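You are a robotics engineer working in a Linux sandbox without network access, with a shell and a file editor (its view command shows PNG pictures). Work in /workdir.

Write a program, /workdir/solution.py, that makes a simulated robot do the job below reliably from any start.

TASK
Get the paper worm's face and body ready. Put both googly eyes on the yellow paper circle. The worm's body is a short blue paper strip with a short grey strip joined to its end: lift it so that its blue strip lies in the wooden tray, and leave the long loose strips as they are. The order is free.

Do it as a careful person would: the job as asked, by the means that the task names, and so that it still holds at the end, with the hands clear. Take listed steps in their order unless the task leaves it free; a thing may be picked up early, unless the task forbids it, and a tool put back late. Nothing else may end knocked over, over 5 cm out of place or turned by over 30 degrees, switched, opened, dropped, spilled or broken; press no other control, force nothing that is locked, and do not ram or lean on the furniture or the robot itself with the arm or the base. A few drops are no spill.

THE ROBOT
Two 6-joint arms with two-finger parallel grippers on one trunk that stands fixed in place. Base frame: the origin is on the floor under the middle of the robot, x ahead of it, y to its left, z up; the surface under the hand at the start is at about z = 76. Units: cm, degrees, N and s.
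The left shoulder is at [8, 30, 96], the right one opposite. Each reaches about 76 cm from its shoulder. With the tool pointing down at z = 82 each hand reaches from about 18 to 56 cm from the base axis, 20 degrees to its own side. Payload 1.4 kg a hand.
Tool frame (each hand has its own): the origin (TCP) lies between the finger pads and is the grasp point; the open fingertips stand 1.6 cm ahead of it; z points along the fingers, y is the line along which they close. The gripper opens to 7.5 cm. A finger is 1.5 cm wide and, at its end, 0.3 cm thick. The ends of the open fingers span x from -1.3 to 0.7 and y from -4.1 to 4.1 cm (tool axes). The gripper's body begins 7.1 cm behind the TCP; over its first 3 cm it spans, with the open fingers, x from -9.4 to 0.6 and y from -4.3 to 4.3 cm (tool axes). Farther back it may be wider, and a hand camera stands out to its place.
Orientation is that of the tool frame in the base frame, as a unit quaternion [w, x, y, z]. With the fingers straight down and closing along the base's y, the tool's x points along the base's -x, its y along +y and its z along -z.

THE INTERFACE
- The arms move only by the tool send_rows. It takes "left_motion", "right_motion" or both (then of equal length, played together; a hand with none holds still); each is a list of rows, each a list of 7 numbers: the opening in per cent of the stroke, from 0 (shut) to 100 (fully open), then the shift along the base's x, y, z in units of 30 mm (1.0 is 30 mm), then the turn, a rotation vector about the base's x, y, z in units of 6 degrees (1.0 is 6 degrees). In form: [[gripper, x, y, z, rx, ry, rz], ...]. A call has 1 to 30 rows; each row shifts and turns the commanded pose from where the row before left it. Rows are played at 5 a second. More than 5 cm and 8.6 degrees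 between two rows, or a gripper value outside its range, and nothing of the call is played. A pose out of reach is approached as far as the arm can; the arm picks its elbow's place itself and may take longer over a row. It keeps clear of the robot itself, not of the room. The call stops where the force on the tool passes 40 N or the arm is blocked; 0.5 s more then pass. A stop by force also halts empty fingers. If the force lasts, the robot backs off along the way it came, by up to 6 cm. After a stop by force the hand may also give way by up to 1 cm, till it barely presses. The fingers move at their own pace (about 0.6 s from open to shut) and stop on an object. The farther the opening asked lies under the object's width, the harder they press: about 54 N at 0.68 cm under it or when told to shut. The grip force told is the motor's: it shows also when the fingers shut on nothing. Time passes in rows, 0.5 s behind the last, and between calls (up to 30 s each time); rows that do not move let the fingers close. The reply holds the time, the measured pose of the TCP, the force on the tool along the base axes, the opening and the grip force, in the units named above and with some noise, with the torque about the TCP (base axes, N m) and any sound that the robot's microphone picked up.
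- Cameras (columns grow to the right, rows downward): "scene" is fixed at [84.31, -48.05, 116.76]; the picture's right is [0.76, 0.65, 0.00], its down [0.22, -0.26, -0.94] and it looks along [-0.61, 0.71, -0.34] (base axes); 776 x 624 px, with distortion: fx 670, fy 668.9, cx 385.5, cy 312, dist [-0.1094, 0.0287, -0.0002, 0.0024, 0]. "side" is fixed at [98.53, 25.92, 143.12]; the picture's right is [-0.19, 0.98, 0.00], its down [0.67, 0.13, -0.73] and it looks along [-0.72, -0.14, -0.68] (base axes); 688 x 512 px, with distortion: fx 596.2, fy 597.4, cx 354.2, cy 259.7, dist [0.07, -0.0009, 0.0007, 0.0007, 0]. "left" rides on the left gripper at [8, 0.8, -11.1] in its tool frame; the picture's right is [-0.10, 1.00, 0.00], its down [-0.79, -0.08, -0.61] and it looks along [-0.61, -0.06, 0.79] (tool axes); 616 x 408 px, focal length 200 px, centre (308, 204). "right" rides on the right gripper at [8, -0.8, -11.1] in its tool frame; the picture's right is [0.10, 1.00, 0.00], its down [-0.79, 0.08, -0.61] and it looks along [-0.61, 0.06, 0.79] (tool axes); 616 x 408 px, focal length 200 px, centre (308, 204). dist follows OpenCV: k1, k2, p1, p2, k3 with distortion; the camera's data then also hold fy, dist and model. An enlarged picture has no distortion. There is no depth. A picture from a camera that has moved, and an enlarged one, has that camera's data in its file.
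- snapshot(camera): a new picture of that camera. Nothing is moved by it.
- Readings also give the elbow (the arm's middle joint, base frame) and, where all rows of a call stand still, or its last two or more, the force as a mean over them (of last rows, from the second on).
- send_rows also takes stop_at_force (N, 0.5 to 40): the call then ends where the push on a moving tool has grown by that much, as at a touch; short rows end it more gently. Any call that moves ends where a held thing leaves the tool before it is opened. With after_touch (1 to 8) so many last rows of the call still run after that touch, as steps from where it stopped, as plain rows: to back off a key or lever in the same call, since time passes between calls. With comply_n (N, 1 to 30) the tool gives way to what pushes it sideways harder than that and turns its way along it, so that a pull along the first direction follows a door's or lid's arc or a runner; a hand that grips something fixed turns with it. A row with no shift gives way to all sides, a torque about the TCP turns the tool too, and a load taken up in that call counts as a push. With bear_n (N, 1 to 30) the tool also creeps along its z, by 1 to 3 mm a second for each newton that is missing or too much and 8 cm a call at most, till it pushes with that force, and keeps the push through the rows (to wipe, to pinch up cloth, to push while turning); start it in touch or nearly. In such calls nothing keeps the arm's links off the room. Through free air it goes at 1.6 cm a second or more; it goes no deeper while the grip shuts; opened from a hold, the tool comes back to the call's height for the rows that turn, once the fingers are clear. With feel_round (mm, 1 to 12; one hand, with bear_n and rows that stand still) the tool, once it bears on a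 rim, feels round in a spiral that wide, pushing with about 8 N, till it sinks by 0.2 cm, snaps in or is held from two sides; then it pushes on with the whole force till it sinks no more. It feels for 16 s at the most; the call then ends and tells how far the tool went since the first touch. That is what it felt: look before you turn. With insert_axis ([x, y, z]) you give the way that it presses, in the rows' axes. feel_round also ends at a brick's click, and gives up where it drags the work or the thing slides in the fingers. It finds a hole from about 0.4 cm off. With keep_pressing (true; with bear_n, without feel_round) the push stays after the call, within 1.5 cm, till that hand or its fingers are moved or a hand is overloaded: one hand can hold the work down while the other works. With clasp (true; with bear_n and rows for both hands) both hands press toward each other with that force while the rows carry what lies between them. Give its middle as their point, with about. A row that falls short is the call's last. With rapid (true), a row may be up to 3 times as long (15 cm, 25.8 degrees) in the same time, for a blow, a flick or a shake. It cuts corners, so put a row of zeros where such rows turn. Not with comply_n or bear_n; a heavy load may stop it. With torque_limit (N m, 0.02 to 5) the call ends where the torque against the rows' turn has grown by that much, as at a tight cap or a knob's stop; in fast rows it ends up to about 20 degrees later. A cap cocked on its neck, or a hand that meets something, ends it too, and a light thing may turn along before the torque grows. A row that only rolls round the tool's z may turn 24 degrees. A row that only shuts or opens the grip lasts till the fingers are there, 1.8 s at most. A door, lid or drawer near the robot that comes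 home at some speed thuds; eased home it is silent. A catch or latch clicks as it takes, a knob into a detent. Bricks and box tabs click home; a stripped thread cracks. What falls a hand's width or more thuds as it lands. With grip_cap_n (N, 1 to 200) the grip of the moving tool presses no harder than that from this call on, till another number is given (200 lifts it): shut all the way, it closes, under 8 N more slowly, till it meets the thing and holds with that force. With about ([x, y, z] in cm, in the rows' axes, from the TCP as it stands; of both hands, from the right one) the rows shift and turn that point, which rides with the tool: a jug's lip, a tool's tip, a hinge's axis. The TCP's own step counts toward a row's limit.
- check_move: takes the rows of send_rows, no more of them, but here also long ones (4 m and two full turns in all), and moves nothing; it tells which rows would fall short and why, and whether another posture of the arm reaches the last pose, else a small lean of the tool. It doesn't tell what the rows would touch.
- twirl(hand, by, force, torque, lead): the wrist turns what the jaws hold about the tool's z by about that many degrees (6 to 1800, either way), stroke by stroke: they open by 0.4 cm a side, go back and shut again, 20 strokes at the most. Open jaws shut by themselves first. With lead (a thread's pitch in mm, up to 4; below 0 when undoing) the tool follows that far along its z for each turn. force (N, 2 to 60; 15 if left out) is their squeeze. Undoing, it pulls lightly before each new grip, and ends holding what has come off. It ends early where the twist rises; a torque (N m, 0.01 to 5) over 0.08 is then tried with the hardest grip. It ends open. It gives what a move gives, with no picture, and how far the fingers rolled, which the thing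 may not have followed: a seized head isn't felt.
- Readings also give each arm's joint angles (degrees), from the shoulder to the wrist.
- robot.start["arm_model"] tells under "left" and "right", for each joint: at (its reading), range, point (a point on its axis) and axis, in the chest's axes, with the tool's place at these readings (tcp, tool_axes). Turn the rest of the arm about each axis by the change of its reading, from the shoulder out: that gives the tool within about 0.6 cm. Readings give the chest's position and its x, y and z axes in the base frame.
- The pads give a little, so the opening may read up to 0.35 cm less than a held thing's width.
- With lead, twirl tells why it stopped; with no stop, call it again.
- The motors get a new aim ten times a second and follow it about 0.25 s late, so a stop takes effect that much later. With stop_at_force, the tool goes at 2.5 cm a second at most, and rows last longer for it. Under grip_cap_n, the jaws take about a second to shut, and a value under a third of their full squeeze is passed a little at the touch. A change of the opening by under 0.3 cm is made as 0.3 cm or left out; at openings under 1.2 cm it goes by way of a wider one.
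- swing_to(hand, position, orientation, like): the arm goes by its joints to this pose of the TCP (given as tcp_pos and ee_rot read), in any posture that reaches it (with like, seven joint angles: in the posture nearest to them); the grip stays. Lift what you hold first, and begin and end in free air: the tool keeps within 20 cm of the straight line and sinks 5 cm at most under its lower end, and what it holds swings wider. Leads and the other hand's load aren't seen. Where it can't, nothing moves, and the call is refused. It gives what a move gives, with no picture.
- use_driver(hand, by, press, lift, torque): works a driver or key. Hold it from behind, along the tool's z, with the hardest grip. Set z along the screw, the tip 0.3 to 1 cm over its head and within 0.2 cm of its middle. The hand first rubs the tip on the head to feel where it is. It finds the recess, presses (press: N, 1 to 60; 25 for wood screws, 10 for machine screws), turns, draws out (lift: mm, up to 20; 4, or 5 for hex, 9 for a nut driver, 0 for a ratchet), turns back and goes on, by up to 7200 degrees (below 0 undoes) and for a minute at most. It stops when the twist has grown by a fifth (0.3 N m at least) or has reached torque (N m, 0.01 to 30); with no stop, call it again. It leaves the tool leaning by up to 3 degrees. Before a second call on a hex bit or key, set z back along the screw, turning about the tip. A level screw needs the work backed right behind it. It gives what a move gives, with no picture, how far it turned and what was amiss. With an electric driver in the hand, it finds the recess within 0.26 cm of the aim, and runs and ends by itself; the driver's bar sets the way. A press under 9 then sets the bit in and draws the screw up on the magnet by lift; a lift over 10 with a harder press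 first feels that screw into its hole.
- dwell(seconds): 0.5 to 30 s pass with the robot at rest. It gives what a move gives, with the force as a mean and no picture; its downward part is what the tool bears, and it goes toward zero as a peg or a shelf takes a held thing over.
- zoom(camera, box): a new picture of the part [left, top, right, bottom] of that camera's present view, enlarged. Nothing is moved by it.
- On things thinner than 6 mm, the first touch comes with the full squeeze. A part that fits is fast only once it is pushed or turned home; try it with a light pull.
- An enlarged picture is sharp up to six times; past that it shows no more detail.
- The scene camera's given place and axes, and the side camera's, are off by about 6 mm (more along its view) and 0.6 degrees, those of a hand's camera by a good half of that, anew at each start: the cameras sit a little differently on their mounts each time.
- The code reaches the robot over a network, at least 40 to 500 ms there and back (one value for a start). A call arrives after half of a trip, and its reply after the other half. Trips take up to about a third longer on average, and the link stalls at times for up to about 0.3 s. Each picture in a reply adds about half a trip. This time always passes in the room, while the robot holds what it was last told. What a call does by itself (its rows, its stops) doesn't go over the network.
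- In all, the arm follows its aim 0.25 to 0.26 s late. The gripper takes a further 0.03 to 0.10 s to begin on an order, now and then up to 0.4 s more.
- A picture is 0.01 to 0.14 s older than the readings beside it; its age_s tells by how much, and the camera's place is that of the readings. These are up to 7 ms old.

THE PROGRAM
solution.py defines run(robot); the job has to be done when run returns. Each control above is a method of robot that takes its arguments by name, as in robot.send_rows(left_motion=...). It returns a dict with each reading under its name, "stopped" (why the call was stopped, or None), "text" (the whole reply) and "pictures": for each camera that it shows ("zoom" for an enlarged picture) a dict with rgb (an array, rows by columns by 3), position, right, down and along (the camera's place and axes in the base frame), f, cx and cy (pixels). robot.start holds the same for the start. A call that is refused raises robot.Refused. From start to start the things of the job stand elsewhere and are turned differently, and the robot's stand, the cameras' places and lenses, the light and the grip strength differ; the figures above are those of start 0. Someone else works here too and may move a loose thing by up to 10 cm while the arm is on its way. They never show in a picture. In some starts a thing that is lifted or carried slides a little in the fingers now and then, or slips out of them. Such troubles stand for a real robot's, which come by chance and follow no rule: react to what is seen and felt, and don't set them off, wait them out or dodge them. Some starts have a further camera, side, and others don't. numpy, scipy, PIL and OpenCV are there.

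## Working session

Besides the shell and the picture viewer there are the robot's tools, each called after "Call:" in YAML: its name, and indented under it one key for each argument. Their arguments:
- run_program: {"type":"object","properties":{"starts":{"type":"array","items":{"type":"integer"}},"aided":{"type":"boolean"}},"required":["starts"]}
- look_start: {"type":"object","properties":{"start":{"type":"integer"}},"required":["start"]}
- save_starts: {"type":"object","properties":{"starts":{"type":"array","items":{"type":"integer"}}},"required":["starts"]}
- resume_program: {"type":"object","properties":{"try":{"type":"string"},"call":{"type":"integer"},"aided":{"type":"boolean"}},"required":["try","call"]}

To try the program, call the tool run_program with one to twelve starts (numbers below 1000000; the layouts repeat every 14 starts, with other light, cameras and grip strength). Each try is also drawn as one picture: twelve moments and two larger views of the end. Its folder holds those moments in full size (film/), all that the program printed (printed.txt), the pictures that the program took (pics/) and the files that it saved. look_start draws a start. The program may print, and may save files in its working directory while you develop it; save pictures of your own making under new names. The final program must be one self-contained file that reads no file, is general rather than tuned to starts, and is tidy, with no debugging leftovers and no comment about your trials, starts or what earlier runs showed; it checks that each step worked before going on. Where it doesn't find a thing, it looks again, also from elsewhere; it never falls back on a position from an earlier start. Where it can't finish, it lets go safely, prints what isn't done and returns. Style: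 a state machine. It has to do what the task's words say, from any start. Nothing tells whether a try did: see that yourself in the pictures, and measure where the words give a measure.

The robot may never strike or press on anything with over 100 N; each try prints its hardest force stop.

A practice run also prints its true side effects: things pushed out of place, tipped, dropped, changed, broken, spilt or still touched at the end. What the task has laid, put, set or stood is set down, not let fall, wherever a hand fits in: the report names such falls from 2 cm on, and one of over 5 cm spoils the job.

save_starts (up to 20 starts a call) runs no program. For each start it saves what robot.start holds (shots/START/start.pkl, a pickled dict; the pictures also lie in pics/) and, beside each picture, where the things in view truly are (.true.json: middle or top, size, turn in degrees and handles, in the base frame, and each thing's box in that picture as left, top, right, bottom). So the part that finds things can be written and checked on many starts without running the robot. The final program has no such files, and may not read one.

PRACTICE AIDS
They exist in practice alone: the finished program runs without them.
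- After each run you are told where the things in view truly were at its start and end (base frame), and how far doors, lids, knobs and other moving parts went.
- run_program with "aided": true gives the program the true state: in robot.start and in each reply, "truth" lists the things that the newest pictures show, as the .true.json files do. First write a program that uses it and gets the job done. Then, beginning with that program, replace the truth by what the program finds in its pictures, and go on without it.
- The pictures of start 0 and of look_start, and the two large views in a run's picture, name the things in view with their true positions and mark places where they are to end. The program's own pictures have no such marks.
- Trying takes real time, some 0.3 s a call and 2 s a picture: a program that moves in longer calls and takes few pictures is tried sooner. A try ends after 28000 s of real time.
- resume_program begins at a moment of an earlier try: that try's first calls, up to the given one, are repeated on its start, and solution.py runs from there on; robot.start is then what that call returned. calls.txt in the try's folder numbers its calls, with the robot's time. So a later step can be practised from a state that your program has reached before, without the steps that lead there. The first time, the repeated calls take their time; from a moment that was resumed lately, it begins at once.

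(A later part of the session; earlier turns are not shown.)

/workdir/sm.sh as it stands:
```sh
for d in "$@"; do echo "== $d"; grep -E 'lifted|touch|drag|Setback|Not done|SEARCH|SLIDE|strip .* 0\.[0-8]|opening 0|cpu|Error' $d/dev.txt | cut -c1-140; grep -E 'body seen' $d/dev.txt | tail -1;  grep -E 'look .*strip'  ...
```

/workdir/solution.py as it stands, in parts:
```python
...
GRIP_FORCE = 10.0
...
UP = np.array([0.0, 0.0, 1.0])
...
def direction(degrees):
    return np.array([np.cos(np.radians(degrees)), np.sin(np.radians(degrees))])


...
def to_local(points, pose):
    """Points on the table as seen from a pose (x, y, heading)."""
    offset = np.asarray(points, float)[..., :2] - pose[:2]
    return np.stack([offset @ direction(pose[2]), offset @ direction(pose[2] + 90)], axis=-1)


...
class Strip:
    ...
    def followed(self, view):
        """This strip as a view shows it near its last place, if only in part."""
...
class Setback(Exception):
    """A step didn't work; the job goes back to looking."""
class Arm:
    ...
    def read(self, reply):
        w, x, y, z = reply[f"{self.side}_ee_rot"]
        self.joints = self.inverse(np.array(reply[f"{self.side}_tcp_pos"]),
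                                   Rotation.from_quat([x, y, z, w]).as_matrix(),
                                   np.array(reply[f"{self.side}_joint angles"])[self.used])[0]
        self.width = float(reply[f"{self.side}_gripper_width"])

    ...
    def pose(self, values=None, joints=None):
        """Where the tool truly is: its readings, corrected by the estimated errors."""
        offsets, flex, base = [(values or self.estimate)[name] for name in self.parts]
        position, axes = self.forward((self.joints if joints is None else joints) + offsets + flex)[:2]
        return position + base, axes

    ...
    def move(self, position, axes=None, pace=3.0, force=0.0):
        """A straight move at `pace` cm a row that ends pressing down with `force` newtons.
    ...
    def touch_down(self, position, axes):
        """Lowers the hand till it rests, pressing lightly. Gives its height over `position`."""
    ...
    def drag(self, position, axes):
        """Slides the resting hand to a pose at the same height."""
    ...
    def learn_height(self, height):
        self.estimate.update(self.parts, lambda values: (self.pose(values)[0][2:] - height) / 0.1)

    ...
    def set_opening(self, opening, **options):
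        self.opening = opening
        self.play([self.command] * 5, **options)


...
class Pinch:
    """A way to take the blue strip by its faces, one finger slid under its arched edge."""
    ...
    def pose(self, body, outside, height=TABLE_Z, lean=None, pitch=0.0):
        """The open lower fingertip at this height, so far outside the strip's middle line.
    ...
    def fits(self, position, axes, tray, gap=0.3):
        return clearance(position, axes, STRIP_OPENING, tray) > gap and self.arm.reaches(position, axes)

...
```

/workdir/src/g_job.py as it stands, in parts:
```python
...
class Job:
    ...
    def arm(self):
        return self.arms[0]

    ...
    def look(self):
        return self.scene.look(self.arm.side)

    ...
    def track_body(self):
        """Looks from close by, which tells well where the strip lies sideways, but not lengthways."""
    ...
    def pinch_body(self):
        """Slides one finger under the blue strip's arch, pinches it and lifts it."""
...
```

```bash
cd /workdir && cat src/f_plan.py
```

```text
# ---------------------------------------------------------------- planning

def box_sides(x_range, half_width, z_range):
    return list(itertools.product(np.arange(*x_range), (-half_width, half_width), np.arange(*z_range)))


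GRIPPER_WRIST_AND_CAMERA = np.array(box_sides((-9.4, 1.0), 4.5, (-10.1, -7.0))
                                    + box_sides((-8.4, 0.0), 4.0, (-20.0, -10.0))
                                    + box_sides((1.0, 10.5), 2.4, (-13.5, -9.0)))


def hand_outline(position, axes, opening):
    """Points on the outside of the hand."""
    fingers = [[x, side * (opening / 2 + 0.3 + 0.37 * back), FINGER_REACH - back]
               for back in np.arange(0.0, 7.4, 0.4) for side in (-1, 1)
               for x in np.linspace(0.7, -1.0 - 1.1 * back, 7)]
    return position + np.vstack([fingers, GRIPPER_WRIST_AND_CAMERA]) @ axes.T


def clearance(position, axes, opening, tray=None, eyes=()):
    """The least gap between the hand and the robot's platform, the tray's walls and these eyes."""
    points = hand_outline(position, axes, opening)
    gaps = [np.maximum(points[:, 0] - PLATFORM_FRONT_X, points[:, 2] - PLATFORM_TOP_Z) - 1.5]
    if tray is not None:
        beside_wall = np.abs(beyond_tray(points, tray) + TRAY_WALL / 2) - TRAY_WALL / 2
        gaps.append(np.maximum(beside_wall, points[:, 2] - TRAY_RIM_Z))
    for eye in eyes:
        beside_eye = np.linalg.norm(points[:, :2] - eye, axis=1) - EYE_RADIUS
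        gaps.append(np.maximum(beside_eye, 2 * (points[:, 2] - TABLE_Z - EYE_HEIGHT)))
    return float(np.min(gaps))


def cheapest(options, is_feasible, complaint):
    """The first feasible one of (cost, ...) options, without its cost."""
    for _, *option in sorted(options, key=lambda entry: entry[0]):
        with contextlib.suppress(Setback):
            if is_feasible(*option):
                return option
    raise Setback(complaint)


def viewpoints(arm, points, orientations):
    """Hand poses to look from; they cost less the more of the points show past the fingers."""
    for handicap, axes in orientations:
        camera_turn = axes @ arm.camera_axes
        for distance in np.arange(16.0, 42.0, 3.0):
            camera = points.mean(axis=0) - distance * camera_turn @ [0.0, -0.44, 0.9]
            position = camera - axes @ arm.camera_position
            local = (points - camera) @ camera_turn
            column, row = local[:, :2].T / np.maximum(local[:, 2], 0.1)
            seen = (abs(column) < 1.4) & (row > -0.95) \
                & (row < -0.18 + 0.9 * np.maximum(abs(column) - 0.3, 0))
            if position[2] >= TRAVEL_Z - 1:
                yield 12 * (1 - seen.mean()) + handicap + distance / 15, arm, position, axes


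def plan_look(arms, points, change, pinch_axes=None):
    """The arm and pose that best look down on the points; `change` swings the view round."""
    options = []
    for rank, arm in enumerate(arms):
        radial = heading_of(points.mean(axis=0)[:2] - arm.base) + (0, 25, -25)[change % 3]
        orientations = [(1.5 * rank + (lean + 10) / 25 + abs(turn) / 200, hand_axes(radial + turn, lean))
                        for lean in (-10, 0, 12, 24, 34) for turn in (0, -35, 35, -70, 70)]
        if pinch_axes is not None and rank == 0:
            orientations.append((0.0, pinch_axes))
        options += viewpoints(arm, points, orientations)
    return cheapest(options, lambda arm, *pose: clearance(*pose, EYE_OPENING) > 1 and arm.reaches(*pose),
                    "no place to look from is within reach")


class Pinch:
    """A way to take the blue strip by its faces, one finger slid under its arched edge."""

    ALONG = 3.3
    START, END, HELD = 2.8, 0.1, 1.1

    def __init__(self, arm, side, skew, lean):
        self.arm, self.side, self.skew, self.lean = arm, side, skew, lean

    def pose(self, body, outside, height=TABLE_Z, lean=None, pitch=0.0):
        """The open lower fingertip at this height, so far outside the strip's middle line.

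        A pitch raises the joint, which a skew hand would otherwise bend down.
        """
        pitched = turn_matrix(at_height(np.radians(pitch) * direction(body[2] - 90), 0.0))
        axes = pitched @ hand_axes(body[2] - self.side * (90 - self.skew), lean or self.lean,
                                   self.side * 90)
        along = self.ALONG - (outside - self.HELD) * np.tan(np.radians(self.skew))
        tip = at_height(to_table([along, self.side * outside], body), height)
        return tip - axes @ [0.0, self.side * (STRIP_OPENING / 2 + 0.3), FINGER_REACH], axes

    def fits(self, position, axes, tray, gap=0.3):
        return clearance(position, axes, STRIP_OPENING, tray) > gap and self.arm.reaches(position, axes)

    def carried(self, body, tray):
        """Above the rim, with the hand as flat as it can be, so that the strip hangs least."""
        options = [(-lean, *self.pose(body, self.HELD, TRAY_RIM_Z + 2.2, lean, 3.0))
                   for lean in (60, 54, 48, 42)]
        return cheapest(options, lambda *pose: self.fits(*pose, tray), "the body can't be carried")

    def laid(self, goal, tray):
        options = [(height - lean / 30, *self.pose(goal, self.HELD, TRAY_FLOOR_Z + height, lean, 12.0))
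                   for height in np.arange(0.5, 2.5, 0.2) for lean in (55, 50, 45, 40)]
        return cheapest(options, lambda *pose: self.fits(*pose, tray), "the body can't be laid")

    def plan_lay(self, body, tray):
        """The diagonal of the tray to lay the strip on, such that the grey strip trails behind."""
        tail = to_table([STRIP_HALF[0] + 2.5, 15.0], body)
        options = []
        for slant in (-27, 27, 153, 207):
            goal = np.array([*tray[:2], tray[2] + slant])
            trailing = heading_of(tail - to_table([STRIP_HALF[0] - 1.5, 0.0], goal))
            options.append((abs(wrap(goal[2] + GREY_ANGLE - trailing)), goal))
        return cheapest(options, lambda goal: self.carried(goal, tray) and self.laid(goal, tray),
                        "the tray can't be reached with the body")[0]


def plan_pinch(arms, body, tray):
    def is_feasible(pinch):
        slide = [pinch.pose(body, outside) for outside in (Pinch.START, Pinch.END - 0.6)]
        return all(pinch.fits(*pose, tray, 0.4) for pose in slide) \
            and pinch.carried(body, tray) and pinch.plan_lay(body, tray).size

    options = [(3 * rank + 3 * (side < 0) + abs(skew - 22) / 15 + (65 - lean) / 8,
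                Pinch(arm, side, skew, lean))
               for (rank, arm), side, skew, lean in itertools.product(
                   enumerate(arms), (1, -1), (0, 12, 24, 32, 40, 48, 56), (65, 57, 50))]
    return cheapest(options, is_feasible, "the body can't be reached")[0]


def upright_pose(spot, height, heading, lean):
    """Both fingertips on a surface, one on each side of a spot."""
    axes = hand_axes(heading, lean)
    return at_height(spot, height) - axes @ [0.015 * lean - 0.1, 0.0, FINGER_REACH], axes


def twist_cost(arm, spot, heading):
    return abs(wrap(heading - heading_of(spot[:2] - arm.base))) / 45


def reaches_from_above(arm, position, axes):
    """Whether the arm gets down to a pose without being at full stretch."""
    beyond = position[:2] + 1.5 * direction(heading_of(position[:2] - arm.base))
    return arm.reaches(position, axes) and arm.reaches(at_height(beyond, TRAVEL_Z), axes)


def plan_press(arms, strip, goal, tray):
    """An arm, an opening, and poses that press on the strip where it lies and where it is to go."""
    grips = [(turn, opening) for turn in (90, -90) for opening in (4.5, 3.0)]
    grips += [(turn, 1.3) for turn in range(-180, 180, 30)]
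    options = []
    for along, (turn, opening), lean in itertools.product(np.arange(-7.5, 6, 1.5), grips, (0, 15)):
        spots = np.array([to_table([along, 0.0], pose) for pose in (strip.pose, goal)])
        heights = surface_height(spots, tray)
        if abs(along) + opening / 2 > STRIP_HALF[0] - 0.8 or heights.min() < surface_height(goal, tray):
            continue
        poses = [upright_pose(spot, heights[0], pose[2] + turn, lean)
                 for spot, pose in zip(spots, (strip.pose, goal))]
        gap = min(clearance(*pose, opening, tray) for pose in poses)
        if gap > 0.25 and heights[0] == heights[1]:
            cost = abs(along + 1.5) / 4 - opening / 2 + lean / 15 - 3 * min(gap, 1.0)
            options += [(cost + 3 * rank + twist_cost(arm, spots[0], strip.pose[2] + turn) / 3,
                         arm, opening, poses) for rank, arm in enumerate(arms)]
    return cheapest(options, lambda arm, _, poses: all(reaches_from_above(arm, *p) for p in poses),
                    "there is no room to press on the body")


def plan_upright(arm, spot, openings, tray, eyes):
    """The cost, opening and pose with which the fingers best fit round a spot."""
    options = []
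    for heading, lean, opening in itertools.product(range(-180, 180, 10), (0, 8, 16, 26), openings):
        pose = upright_pose(spot, surface_height(spot, tray), heading, lean)
        gap = clearance(*pose, opening, tray, eyes)
        cost = twist_cost(arm, spot, heading) + lean / 5 + 2 * (openings[0] - opening) \
            + 8 * max(0.9 - gap, 0.0)
        if gap > 0.0:
            options.append((cost, cost, opening, pose))
    return cheapest(options, lambda cost, opening, pose: reaches_from_above(arm, *pose),
                    "there is no room for the fingers")


def spot_for_eye(arm, circle, others):
    """The first eye goes to the circle's near side, the second opposite the first."""
    for other in others:
        offset = np.linalg.norm(circle - other)
        if offset < CIRCLE_RADIUS:
            return circle + np.clip(2.2 - offset, 0.8, 1.75) * direction(heading_of(circle - other))
    return circle - 1.1 * direction(heading_of(circle - arm.base))


def plan_eye(arms, eye, others, circle, tray):
    """The arm, opening and pose with which an eye is best taken to the circle."""
    options = []
    for rank, arm in enumerate(arms):
        with contextlib.suppress(Setback):
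            taking, opening, pose = plan_upright(arm, eye, (EYE_OPENING, TIGHT_OPENING), tray, others)
            placing = plan_upright(arm, spot_for_eye(arm, circle, others), (TIGHT_OPENING,), tray, others)
            options.append((2 * rank + taking + placing[0] / 2, arm, opening, pose))
            if options[0][0] < 2:
                break
    return cheapest(options, lambda *_: True, "an eye can't be reached")
```

```bash
cd /workdir && cat src/g_job.py
```

```text
# ---------------------------------------------------------------- the job

class Job:
    """The state machine: each state is a method that returns the next state."""

    MOST_TRIES = {"body": 14, "eyes": 22}
    SEARCH_SPOTS = [(36, 8), (36, 30), (54, 14), (36, -14), (54, 34), (54, -8), (66, 14), (26, 14)]

    def __init__(self, robot):
        self.robot = robot
        self.scene = Scene(robot)
        self.arms = list(self.scene.arms.values())
        self.parked = set()
        self.task = "body"
        self.done = set()
        self.tries = collections.Counter()
        self.pinch = self.eye = None

    @property
    def arm(self):
        return self.arms[0]

    def run(self):
        state = self.begin
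        while state is not None:
            try:
                state = state()
            except (Setback, self.robot.Refused) as setback:
                print(f"Setback in {state.__name__}: {setback}")
                state = {self.recover: self.choose, self.finish: None}.get(state, self.recover)
        for task, words in (("body", "the body's blue strip is not seen to lie in the tray"),
                            ("eyes", "the eyes are not both seen to lie on the circle")):
            if task not in self.done:
                print(f"Not done: {words}.")

    # ---- steps that several states share

    def park(self, arm):
        if arm.side not in self.parked:
            arm.travel(np.array([30.0, arm.base[1], TABLE_Z + 40]), hand_axes(lean=40))
            self.parked.add(arm.side)

    def use(self, arm):
        """Makes this the first of the arms, and takes the other out of its way."""
        self.arms.sort(key=lambda other: other is not arm)
        self.park(self.arms[1])
        self.parked.discard(arm.side)

    def look(self):
        return self.scene.look(self.arm.side)

    def look_at(self, points, pinch_axes=None):
        """Takes a picture of these points with a hand's camera."""
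        arm, position, axes = plan_look(self.arms, points, self.tries[self.task, "missed"], pinch_axes)
        self.use(arm)
        arm.opening = EYE_OPENING
        arm.travel(position, axes)
        return self.look()

    def look_at_tray(self):
        return self.look_at(at_height(tray_corners(self.scene.tray, -1.0), TRAY_RIM_Z))

    def fixed_views(self):
        return (self.scene.look(camera) for camera in self.scene.fixed_cameras)

    def confirm(self, name, view):
        """Whether the tray or circle is seen now, in this view or else by a fixed camera."""
        return any(name in each.confirmed for each in itertools.chain([view], self.fixed_views()))

    def note(self, view):
        """Notes the loose things in a view, and names all that it shows."""
        if self.scene.tray is None:
            return view.confirmed
        seen = self.scene.note_eyes(view)
        found = {"body"} if self.scene.note_body(view) else set()
        return view.confirmed | found | ({"eyes"} if seen and len(self.scene.eyes) == 2 else set())

    def search(self, *names):
        """Looks over the table, from one place after another, till these things have been seen."""
        self.tries[self.task, "missed"] += 1
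        missing = set(names)
        squares = (ring(np.array(spot, float), 11.0) for spot in self.SEARCH_SPOTS)
        for view in itertools.chain(self.fixed_views(), map(self.look_at, squares)):
            missing -= self.note(view)
            if not missing:
                return
        self.tries[self.task] += 4
        raise Setback(f"not found: {', '.join(sorted(missing))}")

    # ---- states

    def begin(self):
        pictures = self.robot.start["pictures"]
        views = [self.scene.take_in(camera, pictures[camera])
                 for camera in self.scene.fixed_cameras + ["right", "left"]]
        for view in views:
            self.note(view)
        self.use(self.arm)
        return self.choose

    def choose(self):
        """Stays with the task in hand till it is seen to be done or its tries are used up."""
        for task in (self.task, "body", "eyes"):
            if task not in self.done and self.tries[task] < self.MOST_TRIES[task]:
                self.task = task
                self.tries[task] += 1
                return self.inspect_body if task == "body" else self.inspect_face
        return self.finish

    def inspect_body(self):
        scene = self.scene
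        if scene.tray is None:
            self.search("tray")
        view = self.look_at_tray()
        if "tray" not in view.confirmed:
            self.search("tray")
            return self.choose
        if scene.body is None:
            self.search("body")
        if not scene.note_body(view):
            if scene.body.on_table:
                return self.pinch_body
            if not scene.note_body(self.look_at(scene.body.surroundings(2.5))):
                self.search("body")
                return self.choose
        overhang = beyond_tray(scene.body.edge, scene.tray) + TRAY_WALL
        if overhang.max() < (0.2 if self.tries["slides"] < 2 else TRAY_WALL):
            self.done.add("body")
            return self.choose
        return self.slide_body if np.mean(overhang < 0) > 0.3 else self.pinch_body

    def track_body(self):
        """Looks from close by, which tells well where the strip lies sideways, but not lengthways."""
        body = self.scene.body
        now = body.followed(self.look())
        if now is None or np.any(abs(to_local(now.pose, body.pose)) > [2.5, 1.0]) \
                or abs(now.pose[2] - body.pose[2]) > 8:
            raise Setback("the body is not where it was")
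        now.pose[:2] -= to_local(now.pose, body.pose)[0] * direction(now.pose[2])
        self.scene.body = now
        return now.pose

    def pinch_body(self):
        """Slides one finger under the blue strip's arch, pinches it and lifts it."""
        scene = self.scene
        self.done.clear()
        pinch = plan_pinch(self.arms, scene.body.pose, scene.tray)
        self.use(pinch.arm)
        view = self.look_at(scene.body.surroundings(1.0), pinch.pose(scene.body.pose, 0.0)[1])
        body = scene.note_body(view) or scene.body.followed(view)
        if body is None:
            self.search("body")
            return self.choose
        scene.body = body
        pinch = self.pinch = plan_pinch(self.arms, body.pose, scene.tray)
        arm = pinch.arm
        self.use(arm)
        arm.opening = STRIP_OPENING
        position, axes = pinch.pose(body.pose, Pinch.START)
        arm.travel(position + 3 * UP, axes)
        position, axes = pinch.pose(self.track_body(), Pinch.START)
        if abs(arm.touch_down(position, axes)) > 0.9:
            raise Setback("the finger didn't come down on the table")
        arm.learn_height(position[2])
        arm.drag(*pinch.pose(self.track_body(), Pinch.END))
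        arm.set_opening(0.0, grip_cap_n=GRIP_FORCE)
        arm.move(*pinch.carried(scene.body.pose, scene.tray), pace=1.0)
        if arm.width < PAPER_WIDTH:
            raise Setback("the fingers hold no paper")
        return self.lay_body

    def lay_body(self):
        """Carries the body low over the rim and sets it down from corner to corner."""
        scene, arm, pinch = self.scene, self.arm, self.pinch
        for _ in range(3):
            tray = scene.tray
            goal = pinch.plan_lay(scene.body.pose, tray)
            arm.move(*pinch.carried(goal, tray), pace=1.5)
            self.confirm("tray", self.look())
            if np.abs(tray_corners(scene.tray) - tray_corners(tray)).max() < 0.8:
                break
        goal[:2] = scene.tray[:2]
        if arm.width < PAPER_WIDTH:
            raise Setback("the body has slipped out")
        arm.settle(*pinch.laid(goal, scene.tray), within=0.2, pace=0.6)
        scene.body = Strip.resting(goal, scene.tray)
        self.tries["slides"] = 0
        self.release(STRIP_OPENING)
        return self.choose

    def slide_body(self):
        """Presses on a strip that lies partly on the rim and draws it to the tray's middle."""
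        scene = self.scene
        self.done.clear()
        self.tries["slides"] += 1
        body, tray = scene.body, scene.tray
        slant = wrap(body.pose[2] - tray[2], 180)
        goal = np.array([*tray[:2], body.pose[2] - slant + np.copysign(
            np.clip(abs(slant), 18, 27), slant)])
        try:
            arm, opening, (start, end) = plan_press(self.arms, body, goal, tray)
        except Setback:
            return self.pinch_body
        self.use(arm)
        arm.opening = opening
        arm.travel(start[0] + 3 * UP, start[1])
        if arm.touch_down(*start) > 0.9:
            raise Setback("the fingers didn't come down on the tray's floor")
        arm.drag(*end)
        scene.body = Strip.resting(goal, tray)
        arm.rise(arm.pose()[0][2] + 1.5, pace=0.5)
        return self.choose

    def inspect_face(self):
        scene = self.scene
        missing = [name for name in ("tray", "circle") if name not in scene.estimate]
        if missing or len(scene.eyes) < 2:
            self.search(*missing, "eyes")
        view = self.look_at(np.vstack([ring(scene.circle, CIRCLE_RADIUS + 1)]
                                      + [ring(eye, 1.5) for eye in scene.eyes]))
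        seen = scene.note_eyes(view)
        if "circle" not in view.confirmed:
            self.search("circle")
            return self.choose
        offsets = [np.linalg.norm(eye - scene.circle) for eye in scene.eyes]
        on_circle = [offset < CIRCLE_RADIUS - EYE_RADIUS - 0.05 for offset in offsets]
        if on_circle == [True, True] and len(seen) == 2:
            self.done.add("eyes")
            return self.choose
        if all(on_circle):
            self.search("eyes")
            return self.choose
        if not self.confirm("tray", view):
            self.look_at_tray()
        in_the_way = [offset < 0.45 or (offset < CIRCLE_RADIUS + 1 and not placed)
                      for offset, placed in zip(offsets, on_circle)]
        self.eye = scene.eyes[max(range(len(offsets)),
                                  key=lambda i: (in_the_way[i], not on_circle[i], -offsets[i]))]
        return self.grasp_eye

    def other_eyes(self):
        return [eye for eye in self.scene.eyes if np.linalg.norm(eye - self.eye) > 1.0]

    def aim_at_eye(self):
        """Looks again, and gives how far the eye lies from where it was thought to be."""
        seen = self.scene.note_eyes(self.look())
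        eye = min(seen, key=lambda place: np.linalg.norm(place - self.eye), default=None)
        if eye is None or np.linalg.norm(eye - self.eye) > 1.2:
            raise Setback("the eye is not where it was")
        shift, self.eye = at_height(eye - self.eye, 0.0), eye
        return shift

    def grasp_eye(self):
        """Sets the fingertips on the table on both sides of the eye, and lifts it a little."""
        scene = self.scene
        self.done.clear()
        arm, opening, (position, axes) = plan_eye(
            self.arms, self.eye, self.other_eyes(), scene.circle, scene.tray)
        self.use(arm)
        arm.opening = opening
        arm.travel(position + 4 * UP, axes)
        position = position + self.aim_at_eye()
        creep = np.zeros(3)
        for _ in range(3):
            if abs(arm.touch_down(position - creep, axes)) > 0.9:
                raise Setback("the fingers didn't come down beside the eye")
            creep = (creep + arm.pose()[0] - position) * [0.7, 0.7, 0.0]
            arm.learn_height(position[2])
            position = position + self.aim_at_eye()
            across, along, _ = np.abs((arm.pose()[0] - position) @ axes)
            if across < 0.35 and along < min(0.5, opening / 2 - EYE_RADIUS - 0.15):
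                break
            arm.move(arm.pose()[0] + UP, axes, pace=0.6)
        else:
            raise Setback("the fingers don't come to stand round the eye")
        arm.set_opening(0.0, grip_cap_n=GRIP_FORCE)
        arm.move(position + 1.4 * UP, axes, pace=0.6)
        self.check_eye_held()
        return self.place_eye

    def check_eye_held(self):
        if not EYE_RADIUS < self.arm.width < 2.5 * EYE_RADIUS:
            raise Setback("the fingers hold no eye")

    def place_eye(self):
        """Carries the eye just above the table and sets it down on the circle."""
        scene, arm, others = self.scene, self.arm, self.other_eyes()
        for _ in range(4):
            circle = scene.circle
            spot = spot_for_eye(arm, circle, others)
            position, axes = plan_upright(arm, spot, (TIGHT_OPENING,), scene.tray, others)[2]
            self.carry(position + 1.4 * UP, axes)
            self.check_eye_held()
            view = self.look()
            if "circle" in view.confirmed or not view.sample(view.yellow, ring(circle, 2.0)).any():
                if not self.confirm("circle", view):
                    raise Setback("the circle is not where it was")
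            shift = at_height(scene.circle - circle, 0.0)
            if np.linalg.norm(shift) < 0.4:
                break
        arm.touch_down(position + shift, axes)
        arm.move(arm.pose()[0] + 0.15 * UP, axes)
        self.check_eye_held()
        scene.eyes = others + [spot]
        self.release(TIGHT_OPENING)
        return self.choose

    def carry(self, position, axes):
        """Goes straight to a pose, or over the rim if the tray is in the way."""
        arm, tray = self.arm, self.scene.tray
        start, start_axes = arm.pose()
        turn = turn_between(start_axes, axes)
        if min(clearance(start + share * (position - start), turn_matrix(share * turn) @ start_axes,
                         2.0, tray) for share in np.linspace(0.1, 0.9, 9)) < 0.5:
            height = TRAY_RIM_Z + FINGER_REACH + 1.0
            arm.rise(height, pace=1.0)
            arm.move(at_height(position, height), axes, pace=1.5)
        arm.move(position, axes, pace=1.5)

    def release(self, opening):
        """Opens the fingers and draws them back along themselves."""
        arm = self.arm
        arm.set_opening(opening)
        position, axes = arm.pose()
        arm.move(position - 2.5 * axes[:, 2], axes, pace=0.6)

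    def recover(self):
        """Sets down whatever is held, and takes the hand up to look again."""
        arm, tray = self.arm, self.scene.tray
        if arm.opening == 0.0:
            position, axes = arm.pose()
            if arm.width >= PAPER_WIDTH:
                tip = position + FINGER_REACH * axes[:, 2]
                room = tip[2] - surface_height(tip, tray) - (1.4 if self.task == "body" else 0.15)
                drop = 0.0
                while drop < room and clearance(position - drop * UP, axes, TIGHT_OPENING, tray) > 0.3:
                    drop += 0.1
                arm.settle(position - drop * UP, axes, within=0.2, pace=0.6)
            self.release(TIGHT_OPENING)
        arm.rise(TRAVEL_Z, pace=1.5)
        if self.task == "body":
            for view in self.fixed_views():
                self.note(view)
        return self.choose

    def finish(self):
        for arm in self.arms:
            arm.opening = max(arm.opening, EYE_OPENING)
            self.park(arm)


def run(robot):
    Job(robot).run()
```

```bash
cd /workdir && sh sm.sh runs/018_*; ls runs/018_start22; cat runs/018_start22/printed.txt
```

```text
== runs/018_start19
 15  27.2   touch left dz 0.37 xy [0.19 0.1 ] at [60.63 26.26 77.95] rot [-0.1 -0.7  0.1] [2.6, 1.1, 4.5]
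Setback in pinch_body: the body is not where it was
 33  55.8   touch left dz 0.10 xy [-0.18 -0.1 ] at [60.24 26.88 77.95] rot [-0.9  0.6 -0.1] [1.0, 2.7, 5.0]
 37  64.9   drag err [0.52 0.08 0.09] [ 0.44 -0.31  2.3 ] [2.7, 6.3, 2.0]
 38  67.8   opening 0.0 -> 0.16 11.9
    lifted [[77.9, 79.2, 79.9, 79.3], [77.2, 79.2, 79.9, 76.1]]
 42  75.3   look left ['circle', 'tray'] strip [[6.6, -6.0, 78.7], [-4.0, 3.6, 80.2], [-8.5, 3.0, 80.5], [5.0, -7.7, 80.1]] z81.1 0.85
 56 102.9   touch left dz -0.10 xy [-0.01 -0.02] at [29.11 12.37 77.6 ] rot [-0.2  0.1  0. ] [2.4, -3.5, 6.9]
 58 107.0   opening 0.0 -> 1.4 13.8
 63 116.2   touch left dz 0.15 xy [0.12 0.02] at [37.15  8.95 77.6 ] rot [-0.1 -0.  -0.1] [0.8, -1.1, 5.9]
 75 134.7   touch left dz 0.16 xy [-0.12  0.09] at [29.09  4.15 77.6 ] rot [ 0.3  0.3 -0.1] [-2.6, 2.3, 6.0]
 77 138.7   opening 0.0 -> 1.41 13.6
 82 148.1   touch left dz 0.24 xy [ 0.09 -0.07] at [38.95  7.59 77.6 ] rot [-0.2 -0.2  0.2] [3.9, -2.5, 8.2]
cpu 6 done {'body', 'eyes'} {'body': 4, 'slides': 0, 'eyes': 3}
            body seen [ 35.42  25.87 -38.47] in tray [ 0.73 -0.18] 151 joint z 78.1 over -0.39
ft ['tray'] strip [[9.5, -3.8, 76.5], [-4.0, 3.8, 76.6], [-8.4, 3.1, 77.9], [7.9, -6.0, 76.6]] z77.1 0.97
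ft ['circle'] eyes [[-0.7, 0.8, 0.2], [1.0, -0.5, 0.2]] C err [0.43 0.51]
== runs/018_start20
 12  24.3   touch left dz 0.02 xy [ 0.07 -0.07] at [68.6  14.46 77.95] rot [-0.  -0.6 -0.3] [-3.0, 1.5, 4.1]
 16  32.8   drag err [0.14 0.11 0.23] [ 0.38 -1.42  2.13] [9.5, 2.5, 0.0]
 17  35.5   opening 0.0 -> 0.17 12.1
    lifted [[79.3, 79.1, 79.4, 80.6], [77.1, 79.0, 79.4, 76.1]]
 21  42.8   look left ['circle'] strip [[7.1, -4.0, 79.8], [-6.2, 2.4, 79.6], [-10.5, 1.5, 81.1], [5.9, -6.1, 81.1]] z81.4 0.87
 22  42.8   look side ['circle', 'tray'] strip [[7.1, -3.9, 79.8], [-6.2, 2.4, 79.5], [-10.5, 1.5, 81.1], [5.9, -6.1, 81.1]] z81.4 0.87
 39  78.5   touch right dz 0.14 xy [-0.06  0.05] at [39.07 -6.71 77.6 ] rot [-0.3 -0.   0.2] [5.7, 3.9, 6.2]
 41  82.5   opening 0.0 -> 1.4 7.5
 47  97.8   touch right dz 0.30 xy [0.05 0.19] at [47.27 -2.9  77.6 ] rot [ 0.2 -0.3  0.2] [-3.1, -1.7, 4.8]
 62 124.2   touch right dz 0.11 xy [0.05 0.21] at [38.57  1.48 77.6 ] rot [ 0.2 -0.3  0.3] [1.7, 2.5, 6.5]
 64 127.9   opening 0.0 -> 1.44 10.3
 71 141.9   touch right dz 0.20 xy [0.09 0.05] at [48.86 -2.14 77.58] rot [ 0.3 -0.1 -0.1] [-0.5, -0.1, 5.6]
 80 155.0 SLIDE_BODY
 87 171.7   touch left dz -0.13 xy [-0.12  0.04] at [47.25 22.99 78.1 ] rot [ 0.2  0.2 -0.1] [-4.6, 0.0, 3.8]
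 89 176.8   drag err [-0.09 -0.15 -0.15] [-0.53  0.08 -0.45] [-4.5, -0.4, 4.5]
cpu 8 done {'body', 'eyes'} {'body': 4, 'slides': 1, 'eyes': 4}
            body seen [ 47.43  23.56 -29.05] in tray [0.14 0.39] -31 joint z 77.8 over -0.42
ft ['circle', 'tray'] strip [[8.6, -4.3, 76.5], [-4.7, 3.7, 76.6], [-9.0, 3.3, 78.2], [7.0, -6.4, 76.6]] z77.1 0.95
ft ['circle'] eyes [[1.1, 0.5, 0.3], [-1.1, -0.6, 0.2]] C err [-0.24 -0.59]
== runs/018_start22
 15  29.1   touch left dz 0.32 xy [ 0.04 -0.02] at [65.12 25.43 77.95] rot [-0.5 -0.3 -0.3] [0.8, 1.3, 2.4]
 19  38.0   drag err [0.31 0.32 0.1 ] [ 0.17 -0.42  1.96] [4.9, 4.7, 0.8]
 20  41.0   opening 0.0 -> 0.16 11.9
    lifted [[77.2, 79.0, 79.7, 78.5], [77.1, 78.9, 79.7, 76.1]]
 24  49.3   look left ['circle', 'tray'] strip [[-7.2, 6.0, 78.7], [3.7, -3.6, 79.4], [7.9, -3.9, 81.3], [-5.6, 7.7, 80.2]] z81.1 0.85
 30  62.7 SLIDE_BODY
 34  73.0   touch left dz -0.08 xy [-0.15 -0.01] at [42.12 37.01 78.1 ] rot [-0.   0.2  0.3] [-0.4, -0.1, 5.1]
 37  83.1   drag err [ 0.27  0.07 -0.06] [-0.7   0.27 -0.09] [-1.9, -2.0, 4.2]
 49 108.7   touch left dz 0.07 xy [-0.02  0.11] at [33.73 11.89 77.6 ] rot [-0.4  0.1  0.1] [-0.6, -0.8, 5.6]
 51 112.8   opening 0.0 -> 1.4 12.4
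 56 122.9   touch left dz 0.31 xy [-0.25  0.19] at [42.01  8.28 77.6 ] rot [0.4 0.5 0.1] [-3.4, 2.4, 5.9]
 68 146.1   touch left dz 0.25 xy [0.08 0.05] at [33.89  3.86 77.6 ] rot [-0.1 -0.2  0.3] [1.2, -2.1, 6.3]
 70 150.4   opening 0.0 -> 1.4 10.2
 75 159.9   touch left dz 0.31 xy [0.05 0.02] at [43.33  6.97 77.6 ] rot [-0.5 -0.3 -0.1] [0.8, -1.2, 7.8]
cpu 5 done {'body', 'eyes'} {'body': 4, 'slides': 1, 'eyes': 3}
            body seen [ 41.92  36.89 -26.52] in tray [-0.39 -0.04] -35 joint z 78.8 over -0.24
ft ['circle', 'tray'] strip [[-8.6, 4.4, 76.5], [4.3, -4.4, 76.6], [8.3, -4.4, 78.8], [-6.9, 6.5, 76.7]] z77.3 0.95
ft ['circle'] eyes [[-1.0, 1.0, 0.2], [0.5, -0.3, 0.2]] C err [ 0.23 -0.11]
== runs/018_start24
 14  23.9   touch left dz 0.20 xy [0.09 0.  ] at [59.54 20.72 77.95] rot [-0.1  0.3 -0.1] [-1.5, 1.2, 5.4]
 18  32.6   drag err [0.29 0.24 0.12] [ 0.57 -0.66  2.17] [3.2, 4.5, 1.8]
 19  35.4   opening 0.0 -> 0.16 11.1
    lifted [[78.0, 79.3, 80.0, 79.4], [77.3, 79.3, 80.0, 76.1]]
 23  43.9   look left ['tray'] strip [[8.0, -5.7, 78.7], [-3.4, 3.2, 79.2], [-7.9, 2.5, 80.1], [6.6, -7.4, 80.3]] z80.6 0.81
 39  75.3   touch left dz 0.09 xy [ 0.1  -0.04] at [29.13  6.97 77.6 ] rot [ 0.2 -0.   0.1] [1.6, -2.6, 6.0]
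 41  79.2   opening 0.0 -> 1.4 13.2
 48  91.0   touch left dz 0.20 xy [-0.02  0.03] at [37.34  3.67 77.6 ] rot [ 0.  -0.2  0.2] [-1.6, 2.2, 5.3]
 60 109.1   touch left dz 0.34 xy [-0.   -0.11] at [29.17 -1.26 77.6 ] rot [-0.2 -0.  -0. ] [0.0, -3.5, 7.4]
 62 113.1   opening 0.0 -> 1.43 8.4
 67 122.5   touch left dz 0.27 xy [0.04 0.01] at [38.74  2.41 77.6 ] rot [-0.2 -0.1  0.1] [-1.2, -0.2, 5.7]
cpu 5 done {'eyes', 'body'} {'body': 3, 'slides': 0, 'eyes': 3}
            body seen [37.74 30.62 68.68] in tray [-0.51  0.86] -27 joint z 77.7 over -0.30
ft ['circle', 'tray'] strip [[9.5, -4.1, 76.6], [-4.3, 3.0, 76.6], [-8.5, 2.2, 78.1], [8.1, -6.4, 76.6]] z77.1 0.96
ft ['circle'] eyes [[-1.0, 0.9, 0.2], [0.7, -0.5, 0.2]] C err [ 0.32 -0.06]
== runs/018_start26
 11  20.8   touch left dz 0.11 xy [0.16 0.05] at [59.83 15.33 77.95] rot [-0.  -0.4 -0. ] [0.1, 0.0, 4.5]
 15  28.9   drag err [0.36 0.11 0.14] [ 0.26 -0.68  2.06] [3.4, 3.4, 0.7]
 16  31.9   opening 0.0 -> 0.16 12.5
    lifted [[78.6, 79.4, 80.0, 80.0], [77.1, 79.3, 80.0, 76.1]]
 20  40.0   look left ['tray'] strip [[7.9, 2.6, 79.3], [-5.8, -1.9, 80.1], [-7.5, -6.3, 80.2], [8.6, 0.3, 80.7]] z81.2 0.85
 36  72.6   touch left dz 0.14 xy [-0.04  0.  ] at [29.2   1.62 77.6 ] rot [0.1 0.1 0. ] [1.6, -3.5, 6.2]
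 38  76.7   opening 0.0 -> 1.4 13.4
 45  88.1   touch left dz 0.32 xy [-0.15 -0.02] at [37.57 -1.79 77.6 ] rot [0.  0.1 0.2] [-3.8, 2.8, 6.1]
 60 114.1   touch left dz 0.46 xy [ 0.02 -0.  ] at [29.29 -6.66 77.6 ] rot [-0.1  0.2 -0.2] [2.6, -4.3, 7.6]
 62 118.0   opening 0.0 -> 1.44 6.3
 70 129.8   touch left dz 0.42 xy [-0.12  0.  ] at [38.77 -3.08 77.59] rot [ 0.   0.1 -0.1] [-1.0, 1.2, 5.7]
cpu 5 done {'eyes', 'body'} {'body': 3, 'slides': 0, 'eyes': 3}
            body seen [ 32.7   22.45 -54.77] in tray [-0.47 -0.25] -151 joint z 78.7 over -0.63
ft ['circle', 'tray'] strip [[7.3, 5.4, 76.5], [-6.2, -2.1, 77.2], [-8.0, -6.1, 78.4], [8.3, 2.8, 76.6]] z77.3 0.97
ft ['circle'] eyes [[-0.9, 0.9, 0.2], [0.5, -0.6, 0.2]] C err [ 0.61 -0.64]
== runs/018_start7
 10  18.4   touch left dz 0.43 xy [0.18 0.13] at [69.17  8.39 77.95] rot [-0.2  0.1 -0.1] [-0.5, 1.3, 4.2]
 14  26.0   drag err [0.42 0.29 0.37] [ 0.31 -0.9   2.51] [6.7, 3.1, 0.2]
 15  28.8   opening 0.0 -> 0.15 12.6
    lifted [[78.9, 78.5, 79.0, 80.2], [77.0, 78.5, 79.0, 76.1]]
 19  36.0   look left ['tray'] strip [[-7.3, 4.5, 79.3], [6.0, -3.0, 79.8], [10.1, -2.0, 81.8], [-6.0, 6.6, 80.7]] z81.4 0.87
 37  69.3   touch right dz 0.31 xy [ 0.02 -0.06] at [38.57 -3.67 77.6 ] rot [ 0.  -0.2  0. ] [-0.5, -0.6, 5.6]
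 39  72.6   opening 0.0 -> 1.43 8.9
 45  85.0   touch right dz 0.22 xy [-0.17 -0.19] at [46.94 -8.33 77.6 ] rot [-0.1  0.3 -0.2] [1.0, 0.7, 6.5]
 58 102.0   touch right dz 0.07 xy [0.15 0.14] at [ 38.66 -11.99  77.6 ] rot [ 0.1 -0.3 -0.1] [-2.6, -2.0, 5.1]
 60 105.3   opening 0.0 -> 1.4 14.0
 66 114.5   touch right dz 0.31 xy [ 0.09 -0.01] at [48.41 -7.37 77.58] rot [-0.1 -0.1 -0. ] [0.7, 1.1, 7.2]
cpu 6 done {'eyes', 'body'} {'body': 3, 'slides': 0, 'eyes': 3}
            body seen [45.59 13.88 39.38] in tray [-0.02  0.37] -28 joint z 78.3 over -0.71
ght ['tray'] strip [[-8.9, 3.7, 76.5], [4.9, -3.4, 76.6], [9.2, -2.6, 78.3], [-7.4, 6.0, 76.6]] z77.1 0.97
ght ['circle', 'tray'] eyes [[-1.3, -0.9, 0.2], [0.8, 0.5, 0.3]] C err [-0.18 -0.93]
calls.txt
dev.txt
film
film.png
log.pkl
pics
printed.txt
solution.py
```

```bash
cd /workdir && head -40 runs/018_start19/dev.txt | cut -c1-220; echo; grep -A12 INSPECT_BODY runs/018_start20/dev.txt | cut -c1-220 | tail -50
```

```text
            body seen [57.65 20.56  8.77] in tray [-22.     1.18] -161 joint z 76.5 over 21.36
            body seen [58.31 21.7   8.87] in tray [-22.46  -0.05] -161 joint z 76.5 over 21.82
  1   4.8 INSPECT_BODY
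  3   6.8   look left ['circle', 'tray'] strip [[-13.5, 3.8, 76.0], [-28.1, -0.8, 76.2], [-30.7, -4.7, 76.3], [-12.9, 1.2, 76.1]] z76.4 0.94
            body seen [57.89 21.66  8.88] in tray [-22.08  -0.07] -161 joint z 76.5 over 21.06
  3   6.8 PINCH_BODY
            lay left 1 24 65 goal [ 36.13  25.4  323.09] slant -27
  6  12.4   look left [] strip [[-13.5, 3.8, 76.0], [-28.1, -0.8, 76.2], [-30.7, -4.7, 76.3], [-12.9, 1.2, 76.1]] z76.4 0.94
            body seen [58.9  21.98  5.11] in tray [-23.04  -0.56] -165 joint z 76.5 over 23.32
            lay left 1 24 65 goal [ 36.11  25.4  323.1 ] slant -27
 10  18.9   look left []
            followed (array([-0.59,  0.45]), np.float64(1.5))
 15  27.2   touch left dz 0.37 xy [0.19 0.1 ] at [60.63 26.26 77.95] rot [-0.1 -0.7  0.1] [2.6, 1.1, 4.5]
 16  27.2   look left []
            followed (array([0.08, 1.23]), np.float64(2.2))
Setback in pinch_body: the body is not where it was
 16  27.2 RECOVER
 18  30.2   look side ['tray']
            body seen [57.94 22.07  8.45] in tray [-22.08  -0.49] -162 joint z 76.5 over 20.53
 19  30.2   look scene ['circle', 'tray']
 19  30.2 INSPECT_BODY
 21  35.6   look left ['circle', 'tray'] strip [[-13.5, 3.6, 76.0], [-28.3, -0.8, 76.2], [-30.9, -4.6, 76.3], [-13.0, 1.0, 76.1]] z76.4 0.95
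            body seen [58.01 21.72  8.13] in tray [-22.19  -0.19] -162 joint z 76.5 over 21.50
 21  35.6 PINCH_BODY
            lay left 1 24 65 goal [ 36.12  25.34 323.12] slant -27
 24  41.2   look left [] strip [[-13.5, 3.6, 76.0], [-28.3, -0.8, 76.2], [-30.9, -4.6, 76.3], [-13.0, 1.0, 76.1]] z76.4 0.95
            body seen [58.47 22.6   4.63] in tray [-22.5   -1.14] -165 joint z 76.5 over 22.50
            lay left 1 24 65 goal [ 36.11  25.34 323.13] slant -27
 28  47.5   look left []
            followed (array([-0.58,  0.47]), np.float64(1.4))
 33  55.8   touch left dz 0.10 xy [-0.18 -0.1 ] at [60.24 26.88 77.95] rot [-0.9  0.6 -0.1] [1.0, 2.7, 5.0]
 34  55.8   look left []
            followed (array([-1.28,  0.53]), np.float64(-0.6))
 37  64.9   drag err [0.52 0.08 0.09] [ 0.44 -0.31  2.3 ] [2.7, 6.3, 2.0]
 38  67.8   opening 0.0 -> 0.16 11.9
    lifted [[77.9, 79.2, 79.9, 79.3], [77.2, 79.2, 79.9, 76.1]]
 40  70.4 LAY_BODY
            lay left 1 24 65 goal [ 36.11  25.34 323.13] slant -27
 42  75.3   look left ['circle', 'tray'] strip [[6.6, -6.0, 78.7], [-4.0, 3.6, 80.2], [-8.5, 3.0, 80.5], [5.0, -7.7, 80.1]] z81.1 0.85
 44  81.6   opening 2.2 -> 2.16 0.0

  1   3.9 INSPECT_BODY
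  3   7.7   look left ['circle', 'tray'] strip [[-10.9, 14.5, 76.0], [-26.2, 13.0, 76.2], [-29.5, 9.8, 76.3], [-10.9, 11.8, 76.1]] z76.4 0.94
            body seen [68.03 11.3   8.48] in tray [ 20.18 -12.51] 7 joint z 76.5 over 19.90
  3   7.7 PINCH_BODY
            lay left 1 32 65 goal [ 47.46  23.15 -25.13] slant -27
  6  14.3   look left ['tray'] strip [[-10.9, 14.5, 76.0], [-26.2, 13.0, 76.2], [-29.5, 9.8, 76.3], [-10.9, 11.8, 76.1]] z76.4 0.94
            body seen [67.19 11.33  8.1 ] in tray [ 19.42 -12.51] 6 joint z 76.5 over 18.75
            lay left 1 32 65 goal [ 47.34  23.15 -24.98] slant -27
 10  20.2   look left [] strip [[-10.9, 14.5, 76.0], [-26.2, 13.0, 76.2], [-29.5, 9.8, 76.3], [-10.9, 11.8, 76.1]] z76.4 0.94
            followed (array([ 0.33, -0.6 ]), np.float64(-0.8))
 12  24.3   touch left dz 0.02 xy [ 0.07 -0.07] at [68.6  14.46 77.95] rot [-0.  -0.6 -0.3] [-3.0, 1.5, 4.1]
 13  24.3   look left [] strip [[-10.9, 14.5, 76.0], [-26.2, 13.0, 76.2], [-29.5, 9.8, 76.3], [-10.9, 11.8, 76.1]] z76.4 0.94
            followed (array([-0.47,  0.03]), np.float64(-0.0))
--
 27  53.5 INSPECT_BODY
 30  58.8   look left ['circle', 'tray'] strip [[8.4, -4.3, 76.5], [-4.7, 4.2, 76.6], [-9.0, 3.9, 78.2], [6.6, -6.4, 76.6]] z77.1 0.96
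            body seen [ 47.58  23.32 -30.98] in tray [0.27 0.09] -33 joint z 77.9 over -0.40
 30  58.8 INSPECT_FACE
 32  62.8   look left ['circle'] eyes [[-9.0, 4.0, 0.2], [-9.0, -4.0, 0.2]] C err [ 0.17 -0.37]
            eyes seen [array([-9.28,  4.09]), array([-9.19, -4.16])]
 33  62.8   look side ['circle', 'tray'] eyes [[-9.0, 4.0, 0.2], [-9.0, -4.0, 0.2]] C err [ 0.22 -0.4 ]
 33  62.8 GRASP_EYE
 37  74.3   look right ['tray'] eyes [[-9.0, 4.0, 0.2], [-9.0, -4.0, 0.2]] C err [ 0.15 -0.35]
            eyes seen [array([-9.01, -4.29]), array([-9.03,  3.87])]
 39  78.5   touch right dz 0.14 xy [-0.06  0.05] at [39.07 -6.71 77.6 ] rot [-0.3 -0.   0.2] [5.7, 3.9, 6.2]
 40  78.5   look right ['circle'] eyes [[-9.0, 4.0, 0.2], [-9.0, -4.0, 0.2]] C err [ 0.21 -0.4 ]
            eyes seen [array([-9.24, -4.08])]
--
 78 151.3 INSPECT_BODY
 80 155.0   look right ['tray'] strip [[8.4, -4.3, 76.5], [-4.7, 4.2, 76.6], [-9.0, 3.9, 78.2], [6.6, -6.4, 76.6]] z77.1 0.96
            body seen [ 47.31  23.07 -35.65] in tray [ 0.02 -0.11] -37 joint z 78.7 over 0.30
 80 155.0 SLIDE_BODY
 87 171.7   touch left dz -0.13 xy [-0.12  0.04] at [47.25 22.99 78.1 ] rot [ 0.2  0.2 -0.1] [-4.6, 0.0, 3.8]
 89 176.8   drag err [-0.09 -0.15 -0.15] [-0.53  0.08 -0.45] [-4.5, -0.4, 4.5]
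 90 179.1 INSPECT_BODY
 93 186.0   look left ['circle', 'tray'] strip [[8.6, -4.3, 76.5], [-4.7, 3.7, 76.6], [-9.0, 3.3, 78.2], [7.0, -6.4, 76.6]] z77.1 0.95
            body seen [ 47.43  23.56 -29.05] in tray [0.14 0.39] -31 joint z 77.8 over -0.42
 93 186.0 INSPECT_FACE
 96 191.4   look left ['circle'] eyes [[1.1, 0.5, 0.3], [-1.1, -0.6, 0.2]] C err [-0.24 -0.59]
            eyes seen [array([-1.09, -0.63]), array([1.15, 0.5 ])]
 96 191.4 FINISH
cpu 8 done {'body', 'eyes'} {'body': 4, 'slides': 1, 'eyes': 4}
```

```bash
cd /workdir && python - <<'EOF'
import re
p='src/g_job.py'
s=open(p).read()
old=s[s.index("    def track_body(self):"):s.index("    def pinch_body(self):")]
new='''    def track_body(self):
        """Looks from close by, and gives how far sideways the strip lies from where it was thought.

        Such a view tells little of where the strip lies lengthways, so that is kept.
        """
        body = self.scene.body
        now = body.followed(self.look())
        if now is None or abs(now.pose[2] - body.pose[2]) > 8:
            raise Setback("the body is not where it was")
        lengthways, sideways = to_local(now.pose, body.pose)
        if abs(lengthways) > 2.5 or abs(sideways) > 2.0:
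            raise Setback("the body has moved")
        now.pose[:2] -= lengthways * direction(now.pose[2])
        self.scene.body = now
        return abs(sideways)

'''
s=s.replace(old,new)
old=s[s.index("        position, axes = pinch.pose(self.track_body(), Pinch.START)"):s.index("        arm.set_opening(0.0, grip_cap_n=GRIP_FORCE)\n        arm.move(*pinch.carried")]
new='''        self.track_body()
        for _ in range(3):
            position, axes = pinch.pose(scene.body.pose, Pinch.START)
            if not pinch.fits(position, axes, scene.tray, 0.0):
                raise Setback("there is no room beside the body")
            if abs(arm.touch_down(position, axes)) > 0.9:
                raise Setback("the finger didn't come down on the table")
            arm.learn_height(position[2])
            if self.track_body() < 0.9:
                break
            arm.move(arm.pose()[0] + 1.5 * UP, axes, pace=0.6)
        else:
            raise Setback("the finger doesn't come to stand beside the body")
        arm.drag(*pinch.pose(scene.body.pose, Pinch.END))
'''
s=s.replace(old,new)
open(p,'w').write(s)
EOF
cat src/*.py dev2.py > solution.py && python -c "import solution"
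```

```text
(no output)
```

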